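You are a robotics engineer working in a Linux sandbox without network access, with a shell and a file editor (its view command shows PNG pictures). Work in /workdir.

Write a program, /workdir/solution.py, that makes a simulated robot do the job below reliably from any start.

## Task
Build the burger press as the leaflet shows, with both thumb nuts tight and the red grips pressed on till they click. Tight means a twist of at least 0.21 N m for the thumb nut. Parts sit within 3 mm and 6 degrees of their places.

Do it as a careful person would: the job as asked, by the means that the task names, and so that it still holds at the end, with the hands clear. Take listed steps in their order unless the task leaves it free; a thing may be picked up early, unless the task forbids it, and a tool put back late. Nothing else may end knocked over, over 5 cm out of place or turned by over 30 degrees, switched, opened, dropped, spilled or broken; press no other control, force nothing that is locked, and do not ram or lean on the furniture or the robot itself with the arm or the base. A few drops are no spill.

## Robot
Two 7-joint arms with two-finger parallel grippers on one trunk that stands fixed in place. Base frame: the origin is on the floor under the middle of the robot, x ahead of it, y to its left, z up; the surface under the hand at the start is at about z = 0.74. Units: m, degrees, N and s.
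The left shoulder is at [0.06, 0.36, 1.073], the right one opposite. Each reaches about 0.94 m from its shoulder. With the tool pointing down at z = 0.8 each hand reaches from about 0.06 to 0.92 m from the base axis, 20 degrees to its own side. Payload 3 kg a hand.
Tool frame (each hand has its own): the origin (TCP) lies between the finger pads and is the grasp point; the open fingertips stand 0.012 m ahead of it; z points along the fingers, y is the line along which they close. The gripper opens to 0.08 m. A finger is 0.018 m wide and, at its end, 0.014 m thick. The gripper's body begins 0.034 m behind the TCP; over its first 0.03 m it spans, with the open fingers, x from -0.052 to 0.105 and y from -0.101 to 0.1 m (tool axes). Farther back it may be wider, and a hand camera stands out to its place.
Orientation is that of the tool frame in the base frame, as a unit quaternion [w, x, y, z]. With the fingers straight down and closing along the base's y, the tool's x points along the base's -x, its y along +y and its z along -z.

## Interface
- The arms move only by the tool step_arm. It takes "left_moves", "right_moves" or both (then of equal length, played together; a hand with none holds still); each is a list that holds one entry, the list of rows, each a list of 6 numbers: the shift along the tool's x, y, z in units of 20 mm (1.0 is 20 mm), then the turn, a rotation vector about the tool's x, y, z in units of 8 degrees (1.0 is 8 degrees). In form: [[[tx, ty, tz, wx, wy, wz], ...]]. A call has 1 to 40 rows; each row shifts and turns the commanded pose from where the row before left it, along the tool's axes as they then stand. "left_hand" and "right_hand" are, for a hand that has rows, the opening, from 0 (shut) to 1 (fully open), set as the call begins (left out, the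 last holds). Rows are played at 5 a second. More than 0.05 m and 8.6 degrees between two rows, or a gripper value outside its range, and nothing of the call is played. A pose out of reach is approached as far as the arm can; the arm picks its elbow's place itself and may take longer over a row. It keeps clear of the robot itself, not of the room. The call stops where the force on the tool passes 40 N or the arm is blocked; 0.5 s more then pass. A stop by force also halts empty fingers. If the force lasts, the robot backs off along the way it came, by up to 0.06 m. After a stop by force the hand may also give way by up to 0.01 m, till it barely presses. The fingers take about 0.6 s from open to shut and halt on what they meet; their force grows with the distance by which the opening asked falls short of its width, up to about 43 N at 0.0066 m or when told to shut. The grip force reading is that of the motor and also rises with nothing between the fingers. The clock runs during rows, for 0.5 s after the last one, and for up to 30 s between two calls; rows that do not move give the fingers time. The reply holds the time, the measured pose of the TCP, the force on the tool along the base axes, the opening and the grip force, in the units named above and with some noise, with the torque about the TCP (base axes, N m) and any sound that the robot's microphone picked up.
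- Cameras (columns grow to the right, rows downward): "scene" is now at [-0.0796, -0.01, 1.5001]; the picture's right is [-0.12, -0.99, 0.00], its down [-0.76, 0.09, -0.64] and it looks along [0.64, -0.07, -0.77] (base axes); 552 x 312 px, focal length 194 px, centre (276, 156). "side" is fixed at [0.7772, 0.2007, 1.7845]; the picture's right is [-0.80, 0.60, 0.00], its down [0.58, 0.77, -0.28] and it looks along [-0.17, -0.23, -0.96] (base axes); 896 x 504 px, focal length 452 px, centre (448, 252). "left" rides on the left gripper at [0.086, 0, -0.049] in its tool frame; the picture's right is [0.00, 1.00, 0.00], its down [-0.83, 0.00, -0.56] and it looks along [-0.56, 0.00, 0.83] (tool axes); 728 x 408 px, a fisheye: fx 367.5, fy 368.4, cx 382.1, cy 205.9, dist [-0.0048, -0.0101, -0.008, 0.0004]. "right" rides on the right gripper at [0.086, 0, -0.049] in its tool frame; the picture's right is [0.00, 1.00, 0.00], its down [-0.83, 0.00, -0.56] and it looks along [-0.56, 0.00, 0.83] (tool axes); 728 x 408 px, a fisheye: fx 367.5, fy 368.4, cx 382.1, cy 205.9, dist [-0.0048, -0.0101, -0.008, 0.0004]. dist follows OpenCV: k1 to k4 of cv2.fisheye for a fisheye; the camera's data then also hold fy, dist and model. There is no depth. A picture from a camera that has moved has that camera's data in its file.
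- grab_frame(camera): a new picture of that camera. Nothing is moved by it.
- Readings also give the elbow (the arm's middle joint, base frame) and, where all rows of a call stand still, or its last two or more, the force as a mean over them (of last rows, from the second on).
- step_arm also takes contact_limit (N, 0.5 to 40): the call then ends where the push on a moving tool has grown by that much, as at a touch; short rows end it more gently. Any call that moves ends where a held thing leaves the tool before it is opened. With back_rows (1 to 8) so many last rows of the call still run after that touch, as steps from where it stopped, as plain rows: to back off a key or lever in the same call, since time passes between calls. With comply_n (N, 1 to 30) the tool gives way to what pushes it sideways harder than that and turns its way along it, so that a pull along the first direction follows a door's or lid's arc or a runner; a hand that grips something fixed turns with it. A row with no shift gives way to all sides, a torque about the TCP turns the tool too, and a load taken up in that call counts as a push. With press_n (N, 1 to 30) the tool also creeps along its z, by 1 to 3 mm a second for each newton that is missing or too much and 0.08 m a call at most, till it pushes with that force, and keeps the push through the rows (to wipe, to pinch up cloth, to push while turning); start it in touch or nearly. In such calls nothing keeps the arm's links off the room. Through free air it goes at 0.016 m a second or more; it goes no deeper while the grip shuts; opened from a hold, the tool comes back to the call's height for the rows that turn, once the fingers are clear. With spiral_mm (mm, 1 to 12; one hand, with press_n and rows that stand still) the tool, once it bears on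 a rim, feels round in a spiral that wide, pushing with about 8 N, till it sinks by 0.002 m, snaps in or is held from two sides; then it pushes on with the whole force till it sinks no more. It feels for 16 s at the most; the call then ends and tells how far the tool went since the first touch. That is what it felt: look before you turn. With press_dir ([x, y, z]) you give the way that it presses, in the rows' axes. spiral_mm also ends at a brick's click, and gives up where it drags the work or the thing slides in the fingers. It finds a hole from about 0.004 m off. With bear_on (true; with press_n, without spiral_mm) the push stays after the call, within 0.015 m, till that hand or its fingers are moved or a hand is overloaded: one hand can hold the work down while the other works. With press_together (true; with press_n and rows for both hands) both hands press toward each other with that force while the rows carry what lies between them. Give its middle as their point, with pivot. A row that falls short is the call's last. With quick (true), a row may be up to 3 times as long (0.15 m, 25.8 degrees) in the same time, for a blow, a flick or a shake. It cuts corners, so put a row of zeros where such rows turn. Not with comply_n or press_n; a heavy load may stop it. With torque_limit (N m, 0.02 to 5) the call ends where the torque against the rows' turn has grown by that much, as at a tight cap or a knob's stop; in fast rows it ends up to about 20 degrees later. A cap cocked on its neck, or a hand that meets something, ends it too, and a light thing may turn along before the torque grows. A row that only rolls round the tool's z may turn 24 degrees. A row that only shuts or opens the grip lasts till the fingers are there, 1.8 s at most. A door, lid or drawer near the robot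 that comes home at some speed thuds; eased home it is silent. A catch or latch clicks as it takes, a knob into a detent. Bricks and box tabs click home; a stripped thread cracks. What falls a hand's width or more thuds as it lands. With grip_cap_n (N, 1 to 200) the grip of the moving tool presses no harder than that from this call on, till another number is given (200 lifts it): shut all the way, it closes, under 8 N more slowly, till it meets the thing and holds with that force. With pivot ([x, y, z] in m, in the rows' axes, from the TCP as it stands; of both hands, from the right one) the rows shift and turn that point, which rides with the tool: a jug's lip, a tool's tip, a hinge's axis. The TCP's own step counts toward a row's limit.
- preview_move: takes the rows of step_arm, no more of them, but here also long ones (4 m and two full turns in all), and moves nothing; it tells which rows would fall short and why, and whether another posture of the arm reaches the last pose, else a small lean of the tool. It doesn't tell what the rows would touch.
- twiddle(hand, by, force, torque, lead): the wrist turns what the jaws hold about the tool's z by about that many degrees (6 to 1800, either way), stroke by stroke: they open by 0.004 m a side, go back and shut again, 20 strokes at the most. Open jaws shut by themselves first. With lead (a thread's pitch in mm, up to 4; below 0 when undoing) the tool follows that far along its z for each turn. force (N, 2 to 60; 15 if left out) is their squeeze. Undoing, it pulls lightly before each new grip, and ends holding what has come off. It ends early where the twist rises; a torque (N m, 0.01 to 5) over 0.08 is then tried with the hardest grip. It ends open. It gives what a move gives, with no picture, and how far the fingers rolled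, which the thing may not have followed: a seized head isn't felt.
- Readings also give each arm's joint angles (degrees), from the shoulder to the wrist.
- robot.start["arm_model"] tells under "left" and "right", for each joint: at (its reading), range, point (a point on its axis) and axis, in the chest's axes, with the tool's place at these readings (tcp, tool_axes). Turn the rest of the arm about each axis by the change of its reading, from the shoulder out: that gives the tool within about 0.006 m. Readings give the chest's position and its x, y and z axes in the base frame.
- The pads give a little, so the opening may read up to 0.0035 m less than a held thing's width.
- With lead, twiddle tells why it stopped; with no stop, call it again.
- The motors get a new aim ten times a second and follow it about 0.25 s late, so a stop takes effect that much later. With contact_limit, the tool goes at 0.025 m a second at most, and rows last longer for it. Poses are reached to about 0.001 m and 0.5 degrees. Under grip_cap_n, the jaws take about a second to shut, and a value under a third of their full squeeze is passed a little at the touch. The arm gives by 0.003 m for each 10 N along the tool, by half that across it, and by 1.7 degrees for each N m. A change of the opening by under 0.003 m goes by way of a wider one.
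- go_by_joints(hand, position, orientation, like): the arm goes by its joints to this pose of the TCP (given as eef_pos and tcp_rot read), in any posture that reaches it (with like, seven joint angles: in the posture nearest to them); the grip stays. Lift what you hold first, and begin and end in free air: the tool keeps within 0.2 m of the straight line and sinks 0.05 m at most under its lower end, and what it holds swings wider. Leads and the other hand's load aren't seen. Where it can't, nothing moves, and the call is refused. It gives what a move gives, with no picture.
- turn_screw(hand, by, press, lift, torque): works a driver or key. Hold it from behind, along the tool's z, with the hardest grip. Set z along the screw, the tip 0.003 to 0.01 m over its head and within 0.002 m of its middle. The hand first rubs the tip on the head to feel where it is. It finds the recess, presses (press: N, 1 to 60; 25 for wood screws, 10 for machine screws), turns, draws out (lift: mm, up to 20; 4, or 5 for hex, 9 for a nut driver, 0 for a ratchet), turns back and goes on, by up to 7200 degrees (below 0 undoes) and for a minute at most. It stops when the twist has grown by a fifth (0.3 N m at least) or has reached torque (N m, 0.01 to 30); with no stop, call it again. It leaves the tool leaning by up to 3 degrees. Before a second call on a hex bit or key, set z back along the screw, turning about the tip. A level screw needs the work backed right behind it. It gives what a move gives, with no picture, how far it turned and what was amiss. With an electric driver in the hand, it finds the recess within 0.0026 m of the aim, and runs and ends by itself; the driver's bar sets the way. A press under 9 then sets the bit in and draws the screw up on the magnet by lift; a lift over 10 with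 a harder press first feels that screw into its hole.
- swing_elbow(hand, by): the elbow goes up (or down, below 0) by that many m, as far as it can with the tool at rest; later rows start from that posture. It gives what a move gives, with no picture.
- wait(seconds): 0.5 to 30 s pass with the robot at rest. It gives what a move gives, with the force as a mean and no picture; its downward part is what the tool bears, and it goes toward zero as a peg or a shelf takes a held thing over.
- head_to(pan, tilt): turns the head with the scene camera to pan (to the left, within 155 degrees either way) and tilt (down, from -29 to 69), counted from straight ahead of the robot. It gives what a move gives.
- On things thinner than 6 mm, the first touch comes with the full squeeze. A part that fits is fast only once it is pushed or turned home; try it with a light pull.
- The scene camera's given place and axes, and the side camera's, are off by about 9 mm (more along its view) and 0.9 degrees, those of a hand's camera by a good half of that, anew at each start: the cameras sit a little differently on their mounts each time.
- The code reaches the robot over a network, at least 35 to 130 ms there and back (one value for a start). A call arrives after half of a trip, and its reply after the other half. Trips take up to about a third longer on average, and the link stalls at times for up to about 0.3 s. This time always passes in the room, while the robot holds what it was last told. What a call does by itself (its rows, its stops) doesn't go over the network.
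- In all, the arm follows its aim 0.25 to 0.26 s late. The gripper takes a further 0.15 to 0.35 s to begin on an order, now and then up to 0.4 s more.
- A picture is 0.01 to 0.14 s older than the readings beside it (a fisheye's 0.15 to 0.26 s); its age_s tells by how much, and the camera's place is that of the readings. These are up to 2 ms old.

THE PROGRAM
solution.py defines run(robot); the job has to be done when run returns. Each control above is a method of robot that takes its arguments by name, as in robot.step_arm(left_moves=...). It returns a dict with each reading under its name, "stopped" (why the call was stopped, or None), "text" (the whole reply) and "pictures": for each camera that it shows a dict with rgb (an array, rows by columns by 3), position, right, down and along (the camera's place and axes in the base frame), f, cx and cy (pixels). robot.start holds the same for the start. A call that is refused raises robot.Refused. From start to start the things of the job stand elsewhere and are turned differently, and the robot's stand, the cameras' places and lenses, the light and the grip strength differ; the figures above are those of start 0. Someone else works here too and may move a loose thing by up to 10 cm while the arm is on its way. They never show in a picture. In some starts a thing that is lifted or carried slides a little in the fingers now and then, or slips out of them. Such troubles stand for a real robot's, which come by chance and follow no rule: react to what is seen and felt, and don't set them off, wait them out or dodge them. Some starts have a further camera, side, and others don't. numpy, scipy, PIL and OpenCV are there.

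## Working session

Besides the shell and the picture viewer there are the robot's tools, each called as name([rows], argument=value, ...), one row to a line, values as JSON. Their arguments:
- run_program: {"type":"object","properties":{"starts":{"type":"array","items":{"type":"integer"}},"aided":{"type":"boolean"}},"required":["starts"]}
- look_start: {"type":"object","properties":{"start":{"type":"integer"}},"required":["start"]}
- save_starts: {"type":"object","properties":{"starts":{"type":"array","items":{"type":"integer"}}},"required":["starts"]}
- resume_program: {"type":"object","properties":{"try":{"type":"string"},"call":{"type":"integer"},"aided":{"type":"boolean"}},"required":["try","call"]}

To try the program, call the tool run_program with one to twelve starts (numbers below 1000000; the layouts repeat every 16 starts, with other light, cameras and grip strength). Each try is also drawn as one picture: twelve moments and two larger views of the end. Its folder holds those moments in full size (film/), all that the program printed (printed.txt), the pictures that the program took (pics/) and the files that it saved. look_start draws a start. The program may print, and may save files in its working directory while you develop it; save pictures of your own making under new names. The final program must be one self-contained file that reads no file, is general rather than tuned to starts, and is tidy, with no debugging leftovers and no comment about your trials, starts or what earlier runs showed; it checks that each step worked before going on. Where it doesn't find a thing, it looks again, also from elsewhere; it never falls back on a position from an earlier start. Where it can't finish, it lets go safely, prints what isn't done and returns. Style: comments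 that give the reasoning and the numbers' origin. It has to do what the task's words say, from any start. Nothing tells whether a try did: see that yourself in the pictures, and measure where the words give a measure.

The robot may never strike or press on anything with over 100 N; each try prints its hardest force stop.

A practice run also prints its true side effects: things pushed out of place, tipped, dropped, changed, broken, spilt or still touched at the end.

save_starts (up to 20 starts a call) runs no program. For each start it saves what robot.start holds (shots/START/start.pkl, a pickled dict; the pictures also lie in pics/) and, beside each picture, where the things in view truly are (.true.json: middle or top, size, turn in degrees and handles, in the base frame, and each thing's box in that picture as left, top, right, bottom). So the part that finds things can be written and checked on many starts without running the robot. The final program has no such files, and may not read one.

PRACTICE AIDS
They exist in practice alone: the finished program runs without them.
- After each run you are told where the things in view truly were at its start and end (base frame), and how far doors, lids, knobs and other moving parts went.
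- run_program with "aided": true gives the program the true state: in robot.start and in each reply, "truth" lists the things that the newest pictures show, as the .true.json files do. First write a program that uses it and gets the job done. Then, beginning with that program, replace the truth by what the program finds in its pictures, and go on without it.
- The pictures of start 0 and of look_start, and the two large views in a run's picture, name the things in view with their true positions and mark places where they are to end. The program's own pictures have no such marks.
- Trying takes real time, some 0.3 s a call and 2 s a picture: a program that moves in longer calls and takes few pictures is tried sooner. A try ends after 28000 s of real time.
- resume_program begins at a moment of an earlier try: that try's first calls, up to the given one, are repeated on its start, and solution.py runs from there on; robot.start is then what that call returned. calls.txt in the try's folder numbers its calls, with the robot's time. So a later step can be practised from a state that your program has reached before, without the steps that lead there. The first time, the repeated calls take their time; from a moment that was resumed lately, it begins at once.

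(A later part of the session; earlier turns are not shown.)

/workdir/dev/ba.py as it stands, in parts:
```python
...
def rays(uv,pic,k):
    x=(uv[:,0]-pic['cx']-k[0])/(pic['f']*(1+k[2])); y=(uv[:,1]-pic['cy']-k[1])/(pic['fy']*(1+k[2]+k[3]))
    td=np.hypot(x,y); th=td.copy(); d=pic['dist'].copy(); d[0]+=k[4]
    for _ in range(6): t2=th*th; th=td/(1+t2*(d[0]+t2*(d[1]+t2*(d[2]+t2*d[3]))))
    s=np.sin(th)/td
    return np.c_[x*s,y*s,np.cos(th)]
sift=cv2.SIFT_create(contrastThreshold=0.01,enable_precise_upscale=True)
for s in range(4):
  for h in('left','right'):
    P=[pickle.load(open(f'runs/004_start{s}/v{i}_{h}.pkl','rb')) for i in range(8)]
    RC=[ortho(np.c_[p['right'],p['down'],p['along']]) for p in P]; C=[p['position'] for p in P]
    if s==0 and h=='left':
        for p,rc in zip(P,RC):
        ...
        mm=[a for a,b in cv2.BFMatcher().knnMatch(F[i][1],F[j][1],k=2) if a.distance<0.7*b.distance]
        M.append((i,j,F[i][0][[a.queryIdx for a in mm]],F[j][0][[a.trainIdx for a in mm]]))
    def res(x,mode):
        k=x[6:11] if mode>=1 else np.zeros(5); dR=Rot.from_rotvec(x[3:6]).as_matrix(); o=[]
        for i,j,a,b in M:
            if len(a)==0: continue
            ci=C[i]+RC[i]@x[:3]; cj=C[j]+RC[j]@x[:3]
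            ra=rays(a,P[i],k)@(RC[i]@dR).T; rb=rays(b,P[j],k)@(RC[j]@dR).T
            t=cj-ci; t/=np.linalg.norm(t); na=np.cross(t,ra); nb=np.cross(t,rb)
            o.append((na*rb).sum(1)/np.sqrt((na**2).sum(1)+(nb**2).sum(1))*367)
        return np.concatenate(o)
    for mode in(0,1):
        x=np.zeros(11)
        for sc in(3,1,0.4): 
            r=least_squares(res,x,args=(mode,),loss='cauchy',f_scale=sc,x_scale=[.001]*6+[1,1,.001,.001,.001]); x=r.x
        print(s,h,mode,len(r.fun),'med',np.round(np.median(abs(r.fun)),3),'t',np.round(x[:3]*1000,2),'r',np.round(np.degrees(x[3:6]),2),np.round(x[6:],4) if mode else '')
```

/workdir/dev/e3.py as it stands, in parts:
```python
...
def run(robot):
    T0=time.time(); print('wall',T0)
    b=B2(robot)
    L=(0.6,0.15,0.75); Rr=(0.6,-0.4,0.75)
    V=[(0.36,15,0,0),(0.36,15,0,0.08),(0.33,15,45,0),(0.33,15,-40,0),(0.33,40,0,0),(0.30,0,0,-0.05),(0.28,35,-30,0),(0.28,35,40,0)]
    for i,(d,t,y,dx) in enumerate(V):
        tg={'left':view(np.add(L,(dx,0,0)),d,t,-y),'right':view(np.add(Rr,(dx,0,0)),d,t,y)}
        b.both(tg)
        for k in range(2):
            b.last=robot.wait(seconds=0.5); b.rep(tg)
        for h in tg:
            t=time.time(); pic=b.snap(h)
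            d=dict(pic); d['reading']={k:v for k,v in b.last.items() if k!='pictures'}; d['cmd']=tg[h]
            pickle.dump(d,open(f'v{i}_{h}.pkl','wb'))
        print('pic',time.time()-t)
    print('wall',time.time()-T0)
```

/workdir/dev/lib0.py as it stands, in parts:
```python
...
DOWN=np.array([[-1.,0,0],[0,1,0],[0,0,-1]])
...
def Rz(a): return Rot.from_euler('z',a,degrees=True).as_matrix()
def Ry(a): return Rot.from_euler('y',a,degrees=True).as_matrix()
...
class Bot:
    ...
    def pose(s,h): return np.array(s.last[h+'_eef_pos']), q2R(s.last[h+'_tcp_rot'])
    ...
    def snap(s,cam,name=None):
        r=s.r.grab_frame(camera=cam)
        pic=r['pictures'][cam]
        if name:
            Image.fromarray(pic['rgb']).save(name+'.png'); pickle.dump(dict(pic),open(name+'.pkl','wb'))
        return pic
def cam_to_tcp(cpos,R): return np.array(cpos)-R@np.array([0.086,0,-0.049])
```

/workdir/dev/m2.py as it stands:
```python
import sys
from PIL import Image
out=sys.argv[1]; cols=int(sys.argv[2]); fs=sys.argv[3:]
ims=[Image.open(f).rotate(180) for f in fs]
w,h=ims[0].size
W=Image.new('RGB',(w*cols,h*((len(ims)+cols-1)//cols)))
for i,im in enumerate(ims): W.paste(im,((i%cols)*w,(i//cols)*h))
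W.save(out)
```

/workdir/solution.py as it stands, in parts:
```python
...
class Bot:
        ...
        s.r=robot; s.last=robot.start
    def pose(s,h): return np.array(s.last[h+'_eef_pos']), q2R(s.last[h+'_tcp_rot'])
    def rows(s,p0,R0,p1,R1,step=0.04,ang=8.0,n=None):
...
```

```bash
cd /workdir; python3 - <<'E'
import re
s=open('dev/ba.py').read()
s=s.replace("""        M.append((i,j,F[i][0][[a.queryIdx for a in mm]],F[j][0][[a.trainIdx for a in mm]]))
""","""        a=F[i][0][[a.queryIdx for a in mm]]; b=F[j][0][[a.trainIdx for a in mm]]
        if len(a)<10: continue
        ra=rays(a,P[i],np.zeros(5))@RC[i].T; rb=rays(b,P[j],np.zeros(5))@RC[j].T
        t=C[j]-C[i]; c=(ra*rb).sum(1); la=(ra@t-c*(rb@t))/(1-c*c+1e-9); lb=(c*(ra@t)-rb@t)/(1-c*c+1e-9)
        X=C[i]+ra*la[:,None]; Y=C[j]+rb*lb[:,None]
        ok=(np.linalg.norm(X-Y,axis=1)<0.015)&(X[:,2]>0.71)&(X[:,2]<0.95)&(la>0.15)&(np.linalg.norm(a-b,axis=1)>3)
        M.append((i,j,a[ok],b[ok]))
""")
s=s[:s.index("    def res(")]+"""
    def res(x,mode):
        k=np.zeros(5); dR=Rot.from_rotvec(x[3:6]).as_matrix(); o=[]
        e=x[6:].reshape(8,6) if mode else np.zeros((8,6))
        Ci=[C[i]+RC[i]@x[:3]+e[i,:3] for i in range(8)]; Ri=[Rot.from_rotvec(e[i,3:]).as_matrix()@RC[i]@dR for i in range(8)]
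        for i,j,a,b in M:
            if len(a)==0: continue
            ra=rays(a,P[i],k)@Ri[i].T; rb=rays(b,P[j],k)@Ri[j].T
            t=Ci[j]-Ci[i]; t/=np.linalg.norm(t); na=np.cross(t,ra); nb=np.cross(t,rb)
            o.append((na*rb).sum(1)/np.sqrt((na**2).sum(1)+(nb**2).sum(1))*367)
        o.append((e/[.003,.003,.003,.006,.006,.006]).ravel()*0.3)
        return np.concatenate(o)
    for mode in(0,1):
        x=np.zeros(6+48*mode)
        if mode: x[:6]=x0
        for sc in(2,0.5): 
            r=least_squares(res,x,args=(mode,),loss='soft_l1',f_scale=sc,x_scale=.001,max_nfev=15); x=r.x
        x0=x
        print(s,h,mode,len(r.fun),'med',np.round(np.median(abs(r.fun)),3),'t',np.round(x[:3]*1000,2),'r',np.round(np.degrees(x[3:6]),2), (np.round(x[6:].reshape(8,6).std(0)*[1000,1000,1000,57,57,57],2) if mode else ''))
"""
s=s.replace("s==0 and h=='left'","False").replace('range(4):\n  for h','range(2):\n  for h')
open('dev/ba2.py','w').write(s)
E
time python3 dev/ba2.py
```

```text
0 left 0 1054 med 0.294 t [ 3.21  1.14 -5.32] r [ 0.52  0.01 -0.42] 
0 left 1 1054 med 0.278 t [ 5.39  2.68 -7.35] r [ 0.69 -0.35 -0.17] [0.77 0.46 0.51 0.07 0.14 0.07]
0 right 0 635 med 0.572 t [-4.98  3.51 -8.14] r [-0.29 -0.82 -0.28] 
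0 right 1 635 med 0.497 t [-5.92  1.38 -2.04] r [ 0.04 -0.42 -0.95] [1.1  1.37 1.08 0.09 0.49 0.32]
1 left 0 1057 med 0.372 t [ 0.99  1.46 -1.28] r [-0.39  0.11 -0.28] 
1 left 1 1057 med 0.358 t [ 2.95  1.89 -1.58] r [-0.19 -0.23  0.03] [0.79 0.85 0.33 0.12 0.2  0.06]
1 right 0 667 med 0.496 t [ 2.26 -2.94  1.81] r [ 0.34 -0.05  0.58] 
1 right 1 667 med 0.482 t [ 3.83 -4.23  2.92] r [ 0.07 -0.33  1.2 ] [1.3  1.86 1.05 0.21 0.27 0.09]
real	0m15.356s
user	0m21.906s
sys	0m0.220s
```

```bash
cd /workdir; cat > dev/e4.py <<'E'
CAMAX=np.array([-0.562,0,0.827])
LOG=open('log.txt','w')
def log(*a): print(*a,file=LOG,flush=True)
def view(target,dist,tilt,yaw):
    R=Rz(yaw)@Ry(34.2-tilt)@DOWN
    return cam_to_tcp(np.array(target)-R@CAMAX*dist,R),R
class B3(Bot):
    def mv(s,h,p,R,hold=0,tag='',**kw):
        p=np.array(p,float)
        rows=s.rows(*s.pose(h),p,R,0.045,8.3)+[[0]*6]*hold
        s.last=s.r.step_arm(**{h+'_moves':[rows]},**kw)
        p1,R1=s.pose(h)
        log(tag,s.last['time_s'],s.last['stopped'],len(rows),np.round((p1-p)*1000,1),np.round(np.degrees(Rot.from_matrix(R1@R.T).as_rotvec()),2),s.last[h+'_joint angles'])
    def rel(s,h,d,tag='',n=1):
        p0,R0=s.pose(h)
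        s.last=s.r.step_arm(**{h+'_moves':[[list(R0.T@np.array(d)/0.02/n)+[0,0,0]]*n]})
        p1,R1=s.pose(h)
        log(tag,s.last['time_s'],np.round(np.array(d)*1000,1),np.round((p1-p0)*1000,1),np.round(np.degrees(Rot.from_matrix(R1@R0.T).as_rotvec()),2))
    def shot(s,h,name):
        s.last=s.r.wait(seconds=0.5)
        pic=s.snap(h); d=dict(pic); d['reading']={k:v for k,v in s.last.items() if k!='pictures'}
        pickle.dump(d,open(name+'.pkl','wb')); Image.fromarray(pic['rgb']).save(name+'.png')
def run(robot):
    b=B3(robot); T=robot.start['truth']
    T=T['things'] if isinstance(T,dict) else T
    base=[t for t in T if t['name']=='press base'][0]['centre']
    disc=sorted([t for t in T if t['name']=='mould disc' and t['tilt']==0],key=lambda t:np.hypot(t['centre'][0]-0.55,t['centre'][1]))[0]['centre']
    log(base,disc)
    h='left'
    p=np.array([0.55,0.1,0.93])
    for i in range(4): b.mv(h,p,DOWN,tag='corr')
    for d in([.0003,0,0],[-.0003,0,0],[0,.0003,0],[0,-.0003,0]):
        for i in range(4): b.rel(h,d,'step')
    b.rel(h,[0,0,-.05],'down',5); b.rel(h,[0,0,.05],'up',5); b.rel(h,[0,0,-.05],'down',2); b.rel(h,[0,0,.05],'up',2)
    for i in range(3): b.rel(h,[0,0,0],'zero')
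    for k,(d,t,y,ox,oy) in enumerate([(.22,34,0,0,0),(.22,5,0,0,0),(.22,55,0,0,0),(.22,30,-60,0,0),(.22,30,45,0,0),(.22,30,0,0,.1),(.22,30,0,0,-.1),(.22,30,0,.06,0),(.3,30,-20,-.07,0)]):
        b.mv(h,*view(np.add(disc,(ox,oy,0)),d,t,y)); b.shot(h,f'cl{k}')
    b.mv(h,[0.45,0.35,1.05],DOWN)
    h='right'
    for k,(d,t,y,ox,oy) in enumerate([(.27,34,0,0,0),(.27,5,0,0,0),(.25,60,0,0,0),(.27,30,-45,0,0),(.27,30,60,0,0),(.25,30,0,0,.1),(.25,30,0,0,-.1),(.25,45,90,0,-.05),(.25,45,30,-.03,.08)]):
        b.mv(h,*view(np.add(base,(ox,oy,-.03)),d,t,y)); b.shot(h,f'cr{k}')
    # look at the left hand with the right camera
    b.mv('right',[0.5,-0.3,1.05],DOWN)
    b.mv('left',[0.5,0.1,1.0],DOWN)
    Rv=view((0.5,0.1,1.06),0.3,88,90)
    b.mv('right',*Rv); b.shot('right','hand0')
    b.mv('left',[0.5,0.1,1.0],Rz(90)@DOWN); b.shot('right','hand1')
    b.mv('left',[0.5,0.1,1.0],Rz(-90)@DOWN,left_hand=0.0); b.shot('right','hand2'); b.shot('left','shut')
E
cat dev/lib0.py dev/e4.py > solution.py
```

```text
(no output)
```

run_program(starts=[1], aided=true)

```text
start 1: the program ran to its end; ended at 101 s after 95 calls; force stops 0; side effects: none; picture: runs/005_start1/film.png
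truly, at the start (base frame, m): press base middle [0.588, -0.17, 0.815], turned -90.0 degrees; mould disc middle [0.563, 0.03, 0.755], turned -90.0 degrees; mould ring middle [0.467, 0.063, 0.76], turned 32.0 degrees; plunger middle [0.471, -0.341, 0.787], turned -154.0 degrees; mould disc middle [0.653, 0.033, 0.755], turned -90.0 degrees; mould ring middle [0.625, 0.201, 0.77], turned 118.0 degrees; plunger middle [0.479, -0.483, 0.791], turned -78.0 degrees; mould disc middle [0.515, 0.186, 0.755], turned -162.0 degrees; mould ring middle [0.752, 0.134, 0.77], turned -90.0 degrees; plunger middle [0.644, -0.406, 0.796], turned 159.0 degrees; bridge bar middle [0.768, -0.17, 0.756], turned -89.0 degrees; spacer tube middle [0.78, 0.21, 0.785], turned -162.0 degrees; spacer tube middle [0.725, 0.062, 0.785], turned -170.0 degrees; palm grip middle [0.403, -0.543, 0.757], turned 29.0 degrees; palm grip middle [0.66, -0.563, 0.766], turned 4.0 degrees; palm grip middle [0.768, -0.451, 0.766], turned -173.0 degrees
truly, at the end (base frame, m): press base middle [0.588, -0.17, 0.815], turned -90.0 degrees; mould disc middle [0.563, 0.03, 0.755], turned -90.0 degrees; mould ring middle [0.467, 0.063, 0.76], turned 32.0 degrees; plunger middle [0.471, -0.341, 0.787], turned -154.0 degrees; mould disc middle [0.653, 0.033, 0.755], turned -90.0 degrees; mould ring middle [0.625, 0.201, 0.77], turned 118.0 degrees; plunger middle [0.479, -0.483, 0.791], turned -78.0 degrees; mould disc middle [0.515, 0.186, 0.755], turned -162.0 degrees; mould ring middle [0.752, 0.134, 0.77], turned -90.0 degrees; plunger middle [0.644, -0.406, 0.796], turned 159.0 degrees; bridge bar middle [0.768, -0.17, 0.756], turned -89.0 degrees; spacer tube middle [0.78, 0.21, 0.785], turned -162.0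 degrees; spacer tube middle [0.725, 0.062, 0.785], turned -170.0 degrees; palm grip middle [0.403, -0.543, 0.757], turned 29.0 degrees; palm grip middle [0.66, -0.563, 0.766], turned 4.0 degrees; palm grip middle [0.768, -0.451, 0.766], turned -173.0 degrees
```

```bash
cd /workdir; cut -c1-130 runs/005*/log.txt | head -32;  tail -5 runs/005*/log.txt; R=$(ls -d runs/005*); python3 dev/m2.py view/a.png 2 $R/hand{0,1,2}.png $R/shut.png $R/cr2.png $R/cr0.png
```

```text
[0.588, -0.17, 0.815] [0.563, 0.03, 0.755]
corr 1.6 None 5 [-0.4  0.3  0.1] [0.11 0.11 0.11] [15.3, 12.4, 12.7, 125.4, -4.1, 42.7, 30.8]
corr 2.3 None 1 [ 0.3 -0.7 -0.3] [0.   0.   0.11] [15.4, 12.5, 12.8, 125.3, -4.1, 42.5, 30.9]
corr 3.1 None 1 [0.4 0.4 0.8] [0. 0. 0.] [15.3, 12.3, 12.7, 125.4, -4.0, 42.6, 30.7]
corr 3.8 None 1 [-0.6  0.8 -0.4] [0. 0. 0.] [15.3, 12.3, 12.8, 125.6, -4.0, 42.4, 30.8]
step 4.5 [0.3 0.  0. ] [ 0.1 -0.1  0.2] [0. 0. 0.]
step 5.3 [0.3 0.  0. ] [ 1.  -0.3 -0.2] [0. 0. 0.]
step 6.0 [0.3 0.  0. ] [-0.1  0.   0.1] [0. 0. 0.]
step 6.8 [0.3 0.  0. ] [0. 0. 0.] [0. 0. 0.]
step 7.5 [-0.3  0.   0. ] [ 0.1 -0.9  0.2] [0.   0.   0.11]
step 8.3 [-0.3  0.   0. ] [ 0.   0.  -0.1] [ 0.    0.   -0.11]
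step 9.0 [-0.3  0.   0. ] [0.  0.  0.1] [0. 0. 0.]
step 9.8 [-0.3  0.   0. ] [0. 0. 0.] [0. 0. 0.]
step 10.5 [0.  0.3 0. ] [-1.   1.3  0.4] [0. 0. 0.]
step 11.3 [0.  0.3 0. ] [ 0.   0.  -0.2] [0. 0. 0.]
step 12.0 [0.  0.3 0. ] [0. 0. 0.] [0. 0. 0.]
step 12.9 [0.  0.3 0. ] [0.  0.  0.1] [0. 0. 0.]
step 13.7 [ 0.  -0.3  0. ] [0. 0. 0.] [0. 0. 0.]
step 14.4 [ 0.  -0.3  0. ] [0. 0. 0.] [0. 0. 0.]
step 15.2 [ 0.  -0.3  0. ] [0. 0. 0.] [0. 0. 0.]
step 15.9 [ 0.  -0.3  0. ] [0. 0. 0.] [0. 0. 0.]
down 17.4 [  0.   0. -50.] [  0.6  -1.2 -49.8] [0.   0.   0.11]
up 19.0 [ 0.  0. 50.] [-0.4 -0.1 49.7] [ 0.    0.   -0.11]
down 19.9 [  0.   0. -50.] [  0.5   0.1 -50.8] [0.   0.   0.11]
up 20.9 [ 0.  0. 50.] [ 0.1 -0.5 49.7] [0. 0. 0.]
zero 21.6 [0 0 0] [ 0.1 -0.1  0.2] [ 0.    0.   -0.11]
zero 22.4 [0 0 0] [ 0.   0.  -0.1] [0. 0. 0.]
zero 23.1 [0 0 0] [0. 0. 0.] [0. 0. 0.]
 24.1 None 2 [-0.3  0.1  0.8] [-0.   -0.31 -0.34] [21.5, 19.3, 13.9, 122.8, -7.4, 38.6, 40.2]
 26.7 None 4 [-1.3  0.3 -0.2] [-0.19 -0.13  0.17] [15.6, 42.6, 15.8, 82.6, 3.6, 81.5, 28.6]
 29.6 None 6 [-0.2  0.8  0.9] [-0.2  -0.07 -0.15] [41.6, 14.9, -5.6, 137.7, -46.2, 14.7, 79.9]
 33.0 None 8 [ 0.6  0.2 -0.4] [-0.06  0.2  -0.05] [12.0, 22.4, 21.0, 118.0, -13.6, 45.6, -18.3]
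 83.3 None 5 [0.3 0.1 0.3] [-0.11  0.    0.  ] [0.6, -16.5, 6.9, 139.7, 2.2, 56.7, 6.0]
 85.8 None 6 [0.5 0.6 1.4] [0.   0.   0.11] [13.8, -1.4, 16.6, 131.1, 0.5, 50.3, 30.2]
 89.0 None 13 [0.3 1.2 1.5] [-0.09 -0.22  0.25] [37.3, -14.7, -19.7, 137.1, 60.3, 55.3, -108.8]
 94.9 None 11 [-0.4 -0.8  0. ] [0. 0. 0.] [-61.6, -39.5, 85.3, 128.1, 44.7, 64.2, 89.0]
 98.3 None 22 [0.1 0.8 0. ] [  -0.     -0.   -132.09] [-75.8, -98.6, 68.8, 124.1, 85.3, 112.3, 118.8]
```

View /workdir/view/a.png

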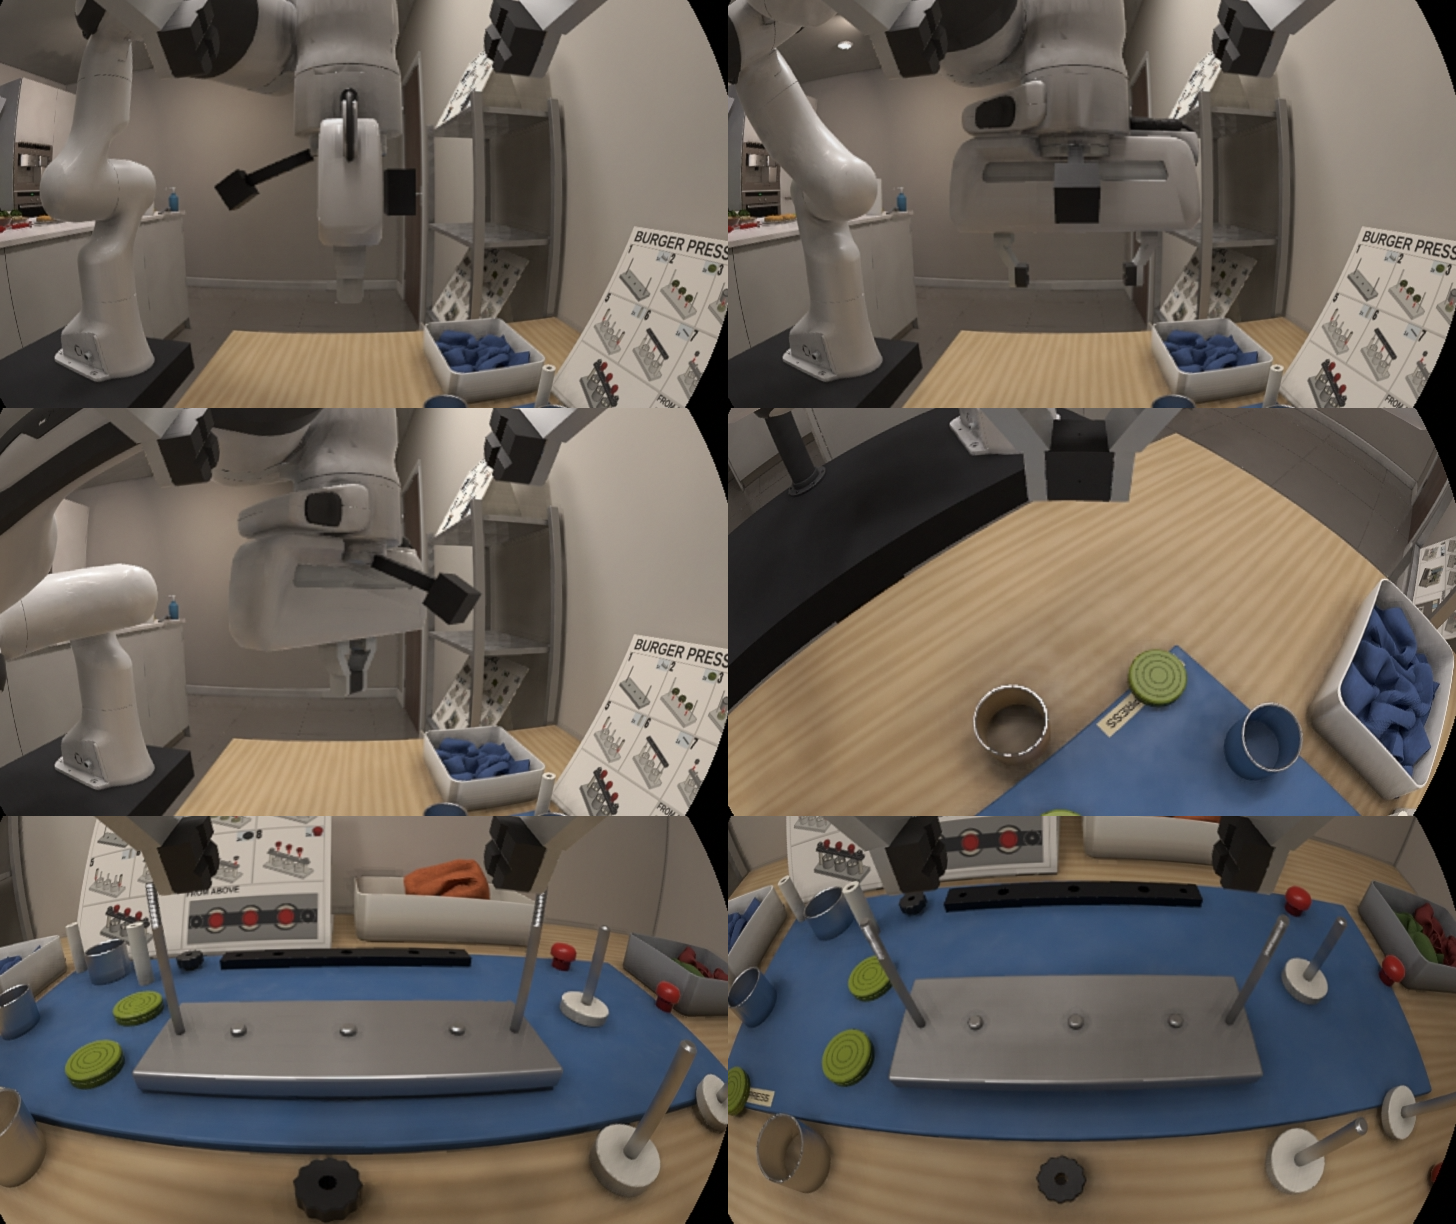

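```bash
cd /workdir
cat > dev/vis.py <<'E'
import numpy as np, cv2, pickle
from scipy.spatial.transform import Rotation as Rot
from scipy.optimize import least_squares
from PIL import Image
def ortho(M):
    u,_,v=np.linalg.svd(M); return u@v
class V:
    def __init__(s,pic,m=np.zeros(6)):
        if isinstance(pic,str): pic=pickle.load(open(pic,'rb'))
        s.pic=pic; s.rgb=pic['rgb']; s.R0=ortho(np.c_[pic['right'],pic['down'],pic['along']]); s.C0=np.array(pic['position']); s.set(m)
    def set(s,m):
        s.C=s.C0+s.R0@m[:3]; s.R=s.R0@Rot.from_rotvec(m[3:6]).as_matrix()
    def proj(s,X):
        P=(np.asarray(X)-s.C)@s.R; r=np.hypot(P[...,0],P[...,1])+1e-12; th=np.arctan2(r,P[...,2]); d=s.pic['dist']; t2=th*th
        k=th*(1+t2*(d[0]+t2*(d[1]+t2*(d[2]+t2*d[3]))))/r
        return np.stack([s.pic['cx']+s.pic['f']*k*P[...,0],s.pic['cy']+s.pic['fy']*k*P[...,1]],-1)
    def ray(s,uv):
        uv=np.asarray(uv,float); pic=s.pic
        x=(uv[...,0]-pic['cx'])/pic['f']; y=(uv[...,1]-pic['cy'])/pic['fy']; td=np.hypot(x,y)+1e-12; th=td.copy(); d=pic['dist']
        for _ in range(6): t2=th*th; th=td/(1+t2*(d[0]+t2*(d[1]+t2*(d[2]+t2*d[3]))))
        k=np.sin(th)/td
        return np.stack([x*k,y*k,np.cos(th)],-1)@s.R.T
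    def rect(s,o,a,b,w,h,res):
        i,j=np.meshgrid((np.arange(int(w/res)+1))*res-w/2,(np.arange(int(h/res)+1))*res-h/2)
        X=np.array(o)+i[...,None]*np.array(a)+j[...,None]*np.array(b)
        uv=s.proj(X).astype(np.float32)
        return cv2.remap(s.rgb,uv[...,0],uv[...,1],cv2.INTER_CUBIC)
def grid(im,res,step=0.005):
    im=im.copy(); h,w=im.shape[:2]; n=step/res
    for k in range(-100,100):
        x=int(round(w//2+k*n)); y=int(round(h//2+k*n)); c=(255,255,0) if k==0 else (0,255,255)
        L=14 if k%2==0 else 7
        if 0<=x<w: im[:L,x]=c; im[-L:,x]=c; im[h//2-2:h//2+3,x]=c
        if 0<=y<h: im[y,:L]=c; im[y,-L:]=c; im[y,w//2-2:w//2+3]=c
    return im
def side(v,o,w,h,res):
    d=np.array(o)-v.C; a=np.cross(d,[0,0,1]); a/=np.linalg.norm(a)
    return grid(v.rect(o,a,[0,0,-1],w,h,res),res)
E
python3 - <<'E'
import sys; sys.path.insert(0,'dev')
from vis import *
mr=np.r_[np.array([2.26,-2.94,1.81])/1000,np.radians([.34,-.05,.58])]
v=V('runs/005_start1/cr1.pkl',mr)
a=grid(v.rect([.588,-.17,.765],[0,-1,0],[-1,0,0],.32,.12,.0002),.0002)
v=V('runs/005_start1/cr2.pkl',mr)
b=grid(v.rect([.588,-.17,.82],[0,-1,0],[0,0,-1],.32,.15,.0002),.0002)
Image.fromarray(np.vstack([a,b])).save('view/a.png')
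E
```

```text
(no output)
```

View /workdir/view/a.png

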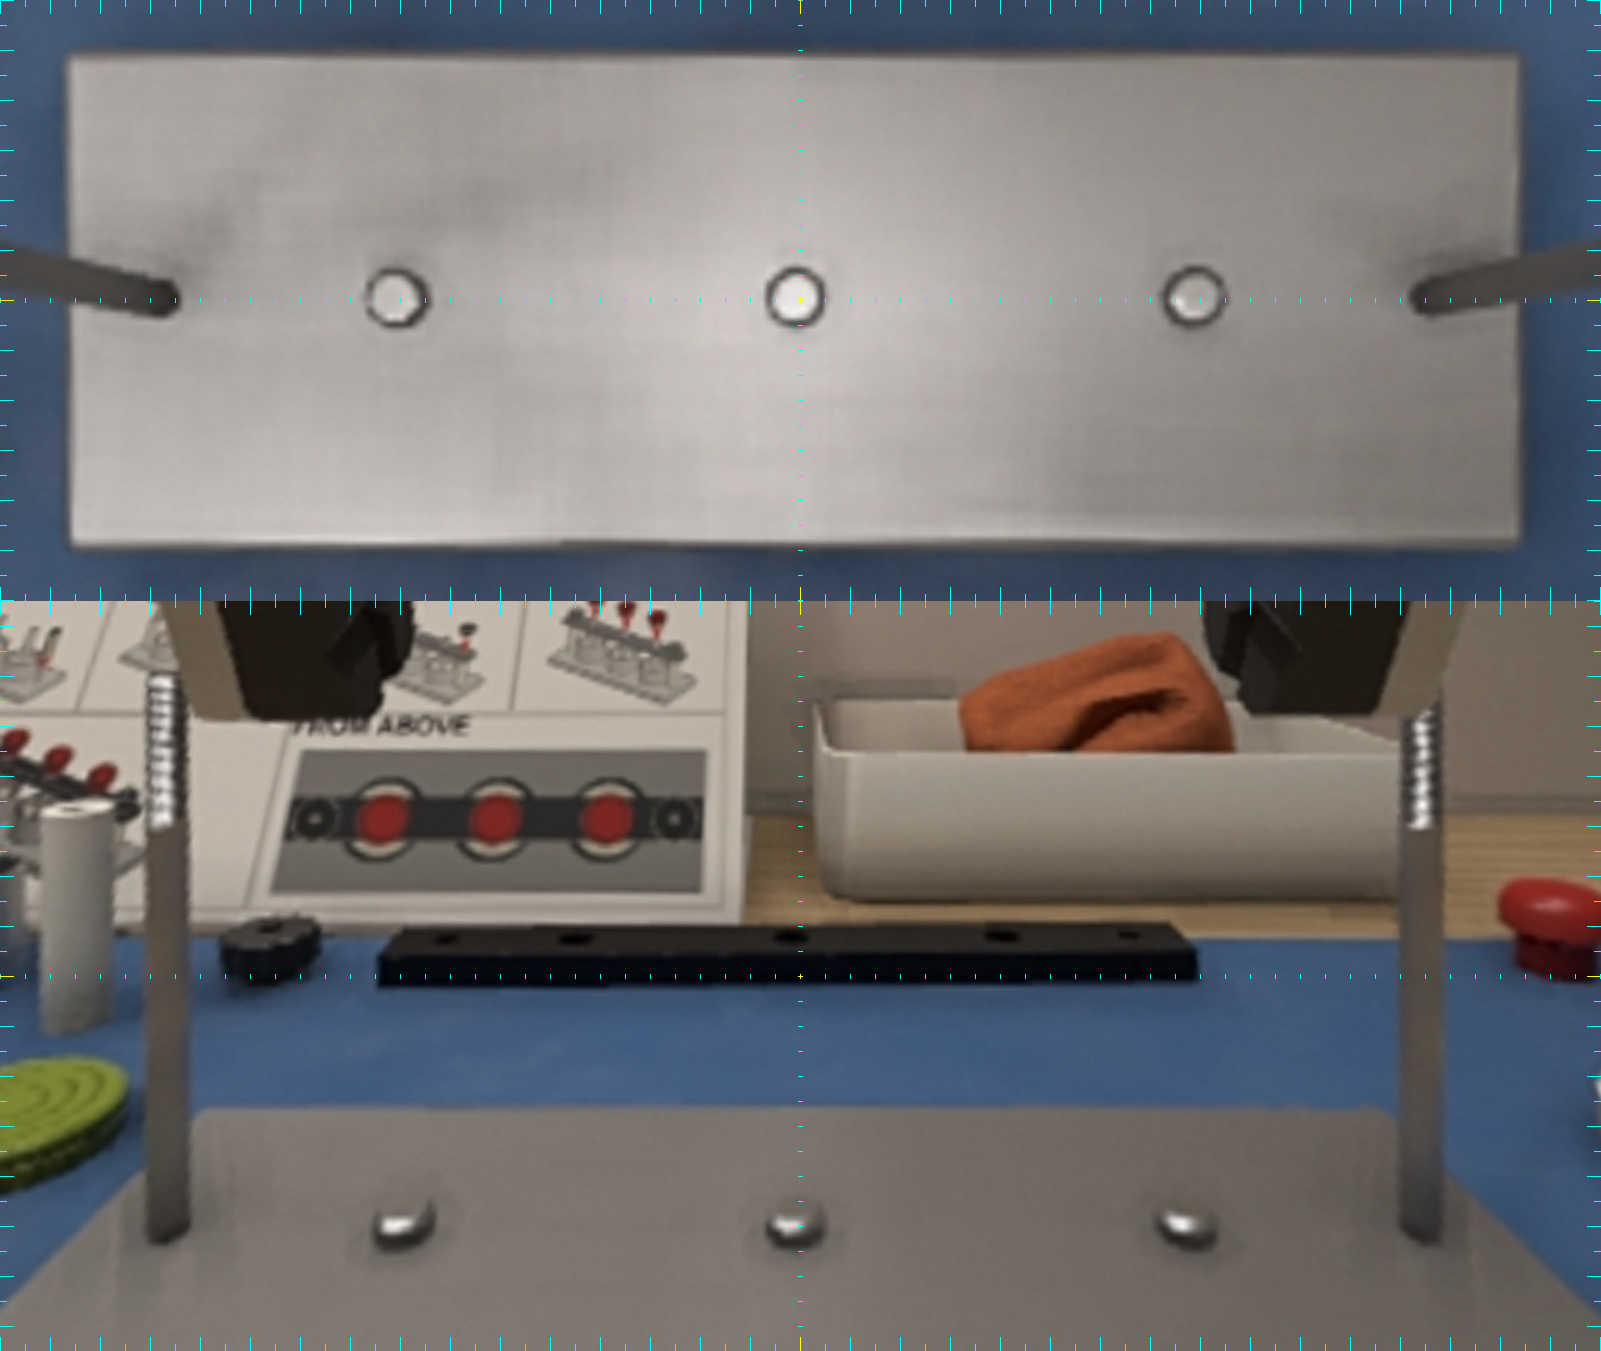

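```bash
cd /workdir; python3 - <<'E'
import sys; sys.path.insert(0,'dev')
from vis import *
mr=np.r_[np.array([2.26,-2.94,1.81])/1000,np.radians([.34,-.05,.58])]
v=V('runs/005_start1/hand0.pkl',mr); print(v.C)
a=grid(v.rect([.5,.1,1.07],[1,0,0],[0,0,-1],.24,.2,.0003),.0003)
v=V('runs/005_start1/hand1.pkl',mr)
b=grid(v.rect([.5,.1,1.07],[1,0,0],[0,0,-1],.24,.2,.0003),.0003)
Image.fromarray(np.hstack([a,b])).save('view/a.png')
ml=np.r_[np.array([3.21,1.14,-5.32])/1000,np.radians([.52,.01,-.42])]
mr=np.r_[np.array([-4.98,3.51,-8.14])/1000,np.radians([-.29,-.82,-.28])]
R='runs/003_start0/'; res=.0002
top=lambda v,o,w=.08:grid(v.rect(o,[0,-1,0],[-1,0,0],w,.08,res),res)
r1=[top(V(R+'a0.pkl',ml),[.626,.132,.761]),top(V(R+'a1.pkl',ml),[.644,.26,.79]),top(V(R+'a7.pkl',mr),[.61,-.312,.768]),top(V(R+'a11.pkl',mr),[.505,-.237,.82])]
r2=[side(V(R+'a9.pkl',mr),[.673,-.459,.766],.08,.08,res),top(V(R+'a11.pkl',mr),[.463,-.162,.757]),side(V(R+'a6.pkl',mr),[.57,-.239,.82],.08,.08,res),side(V(R+'a3.pkl',ml),[.426,.113,.746],.08,.08,res)]
r3=top(V(R+'a10.pkl',mr),[.763,-.078,.762],.3207)[100:300]
im=np.vstack([np.hstack(r1),np.hstack(r2),r3[:,:1604]])
Image.fromarray((255*(im/255.)**0.65).astype(np.uint8)).save('view/b.png')
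E
```

```text
[ 0.49785073 -0.19579406  1.06829037]
```

View /workdir/view/a.png

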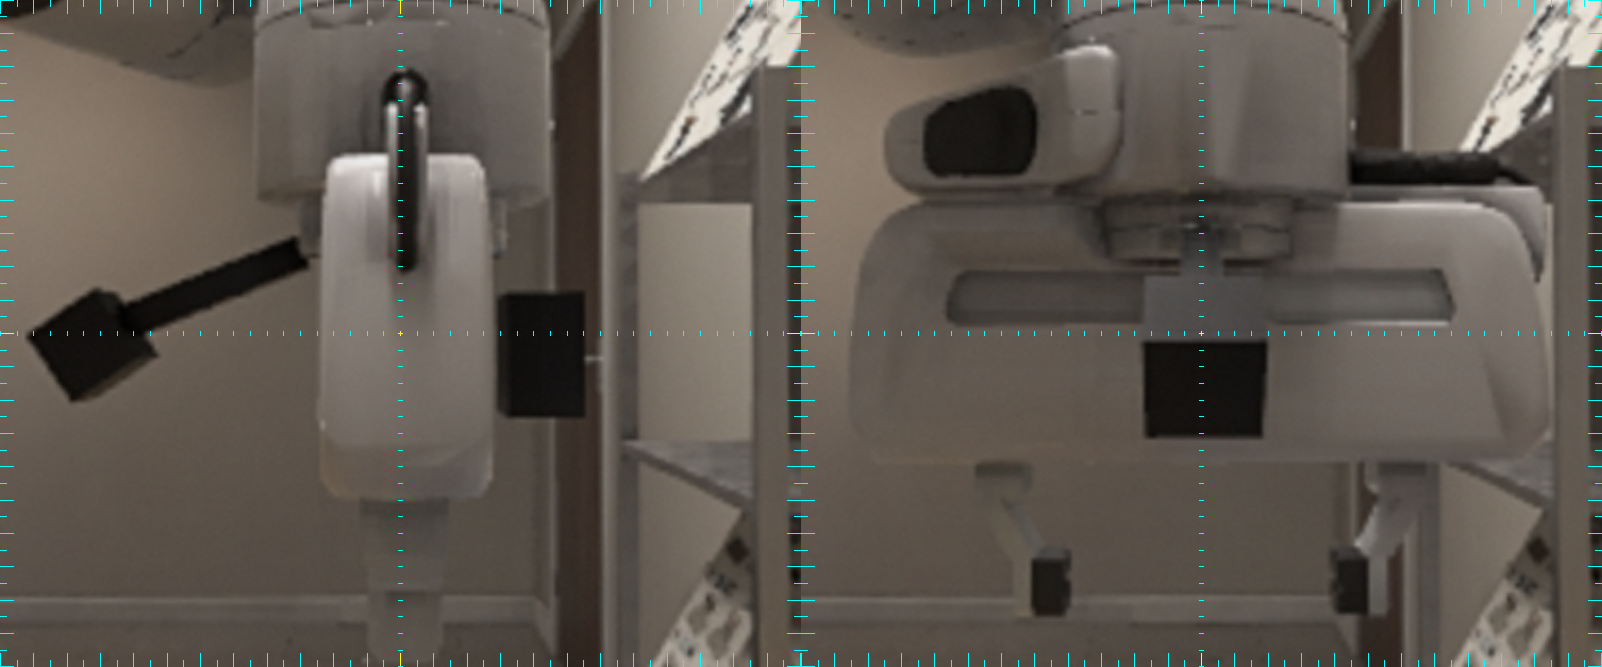

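View /workdir/view/b.png

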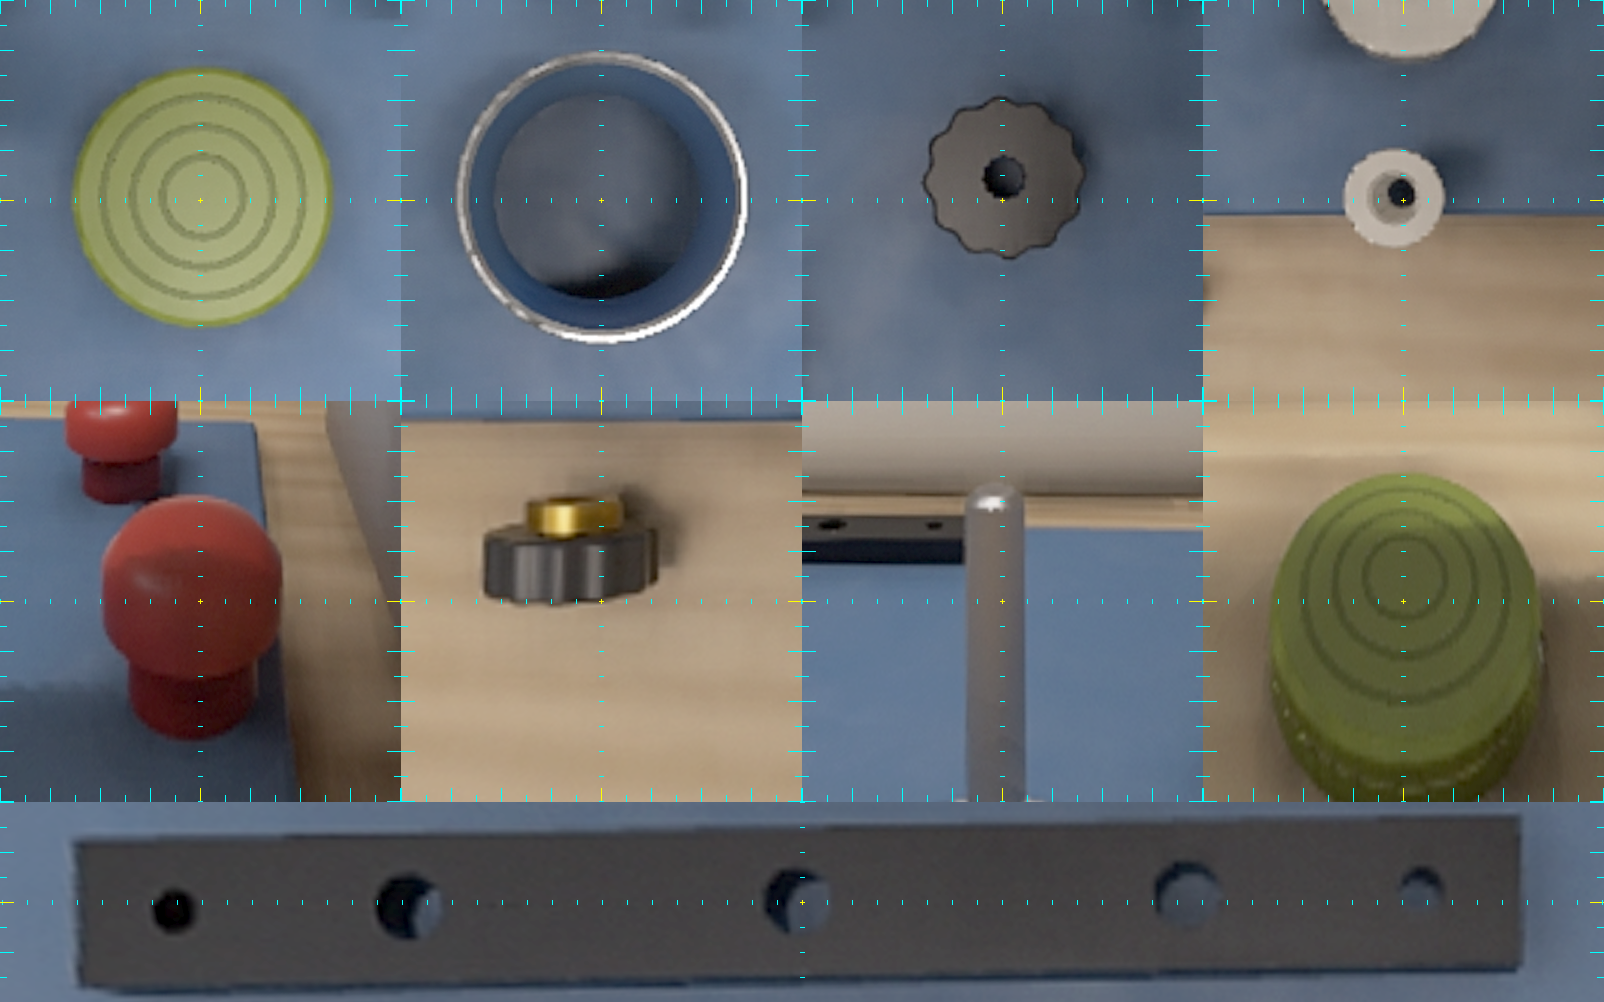

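```bash
cd /workdir
cat > dev/lib1.py <<'E'
import numpy as np, cv2, pickle, time
from scipy.spatial.transform import Rotation as Rot
from PIL import Image
DOWN=np.array([[-1.,0,0],[0,1,0],[0,0,-1]])
def q2R(q): return Rot.from_quat([q[1],q[2],q[3],q[0]]).as_matrix()
def Rz(a): return Rot.from_euler('z',a,degrees=True).as_matrix()
def Ry(a): return Rot.from_euler('y',a,degrees=True).as_matrix()
def T(yaw,tilt=0): return Rz(yaw)@Ry(-tilt)@DOWN
LOG=open('log.txt','w')
def log(*a): print(*a,file=LOG,flush=True)
KNOWN=('time_s','left_','right_','chest','head')
class Arm:
    def __init__(s,robot,h):
        s.r=robot; s.h=h; s.last=robot.start; s.cp,s.cR=s.pose()
    def pose(s): return np.array(s.last[s.h+'_eef_pos']), q2R(s.last[s.h+'_tcp_rot'])
    def rep(s,tag,p=None):
        L=s.last; h=s.h; p1,R1=s.pose()
        extra=[l for l in L['text'].split('\n') if not l.startswith(KNOWN) and 'joints allow' not in l]
        log(tag,L['time_s'],np.round(p1,4),'' if p is None else np.round((p1-p)*1000,1),'F',L[h+'_ft_force'],'M',L[h+'_torque'],'w',L[h+'_grip_width'],L[h+'_grasp_force'],'j7',L[h+'_joint angles'][6],' | '.join(extra))
    def go(s,p=None,R=None,grip=None,step=0.045,hold=0,tag=None,**kw):
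        p=s.cp if p is None else np.array(p,float); R=s.cR if R is None else R
        rv=Rot.from_matrix(s.cR.T@R).as_rotvec()
        n=max(1,int(np.ceil(max(np.linalg.norm(p-s.cp)/step,np.degrees(np.linalg.norm(rv))/8.3))))
        rows=[[float(v) for v in np.r_[(s.cR@Rot.from_rotvec(rv*i/n).as_matrix()).T@(p-s.cp)/n/0.02,np.degrees(rv)/n/8]] for i in range(n)]+[[0]*6]*hold
        a={s.h+'_moves':[rows]}
        if grip is not None: a[s.h+'_hand']=min(1,grip/0.08)
        s.last=s.r.step_arm(**a,**kw)
        p1,R1=s.pose()
        if s.last['stopped'] or 'press_n' in kw or 'comply_n' in kw or np.linalg.norm(p1-p)>0.005: s.cp,s.cR=p1,R1
        else: s.cp=p+0.3*(p1-p); s.cR=R@Rot.from_rotvec(0.3*Rot.from_matrix(R.T@R1).as_rotvec()).as_matrix()
        if tag: s.rep(tag,p)
        return s.last
    def up(s,z,**kw): return s.go([s.cp[0],s.cp[1],z],**kw)
    def call(s,name,tag,**kw):
        s.last=getattr(s.r,name)(**kw); s.cp,s.cR=s.pose(); s.rep(tag)
    def shot(s,name,cam=None):
        s.last=s.r.wait(seconds=0.5)
        r=s.r.grab_frame(camera=cam or s.h); pic=r['pictures'][cam or s.h]; d=dict(pic); d['reading']={k:v for k,v in r.items() if k!='pictures'}
        pickle.dump(d,open(name+'.pkl','wb')); Image.fromarray(pic['rgb']).save(name+'.png')
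        return r
    def pick(s,p,R,w,name,Z=0.93):
        s.up(Z); s.go([p[0],p[1],Z],R,grip=w); s.go([p[0],p[1],p[2]+0.06],R); s.shot(name+'_pre')
        s.go(p,R,step=0.02,tag=name+' down'); s.go(grip=0,hold=3,tag=name+' shut'); s.up(Z,tag=name+' up')
    def put(s,p,R,w,name,above=0.02,Z=0.93,lim=6):
        s.go([p[0],p[1],Z],R); s.go([p[0],p[1],p[2]+above],R,tag=name+' above'); s.shot(name+'_above')
        s.go([p[0],p[1],p[2]-0.004],R,step=0.004,contact_limit=lim,tag=name+' in')
        if s.pose()[0][2]>p[2]+0.0018:
            s.go(hold=2,press_n=10,spiral_mm=4,tag=name+' spiral')
        s.go(grip=w,hold=3,tag=name+' open'); s.up(Z); s.shot(name+'_after')
E
cat > dev/e5.py <<'E'
def run(robot):
    L=Arm(robot,'left'); R=Arm(robot,'right')
    peg=lambda k:np.array([0.588,-0.17+0.078*k,0.7685])
    Z=np.array([0,0,1.])
    R.pick([.563,.03,.7635],T(0),.07,'d0'); R.put(peg(-1)+Z*.0135,T(60),.062,'d0')
    R.pick([.653,.033,.7635],T(0),.07,'d1'); R.put(peg(0)+Z*.0135,T(60),.062,'d1')
    R.go([.5,-.35,1.0],T(0))
    L.pick([.515,.186,.7635],T(0),.07,'d2'); L.put(peg(1)+Z*.0135,T(-60),.062,'d2')
    L.pick([.625,.201,.788],T(0),.078,'r2'); L.put(peg(1)+Z*.038,T(-60),.07,'r2',above=.025)
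    L.pick([.752,.134,.788],T(0),.078,'r1'); L.put(peg(0)+Z*.038,T(-60),.07,'r1',above=.025)
    L.go([.5,.35,1.0],T(0))
    R.pick([.467,.063,.778],T(90),.078,'r0'); R.put(peg(-1)+Z*.038,T(60),.07,'r0',above=.025)
    R.pick([.644,-.406,.835],T(0),.04,'p0',Z=.99); R.put(peg(-1)+Z*.096,T(0),.03,'p0',above=.045,Z=.99)
    R.pick([.471,-.341,.825],T(0),.04,'p1',Z=.99); R.put(peg(0)+Z*.096,T(0),.03,'p1',above=.045,Z=.99)
    R.go([.479,-.42,.93],T(0)); R.shot('tilted')
E
cat dev/lib1.py dev/e5.py > solution.py
```

```text
(no output)
```

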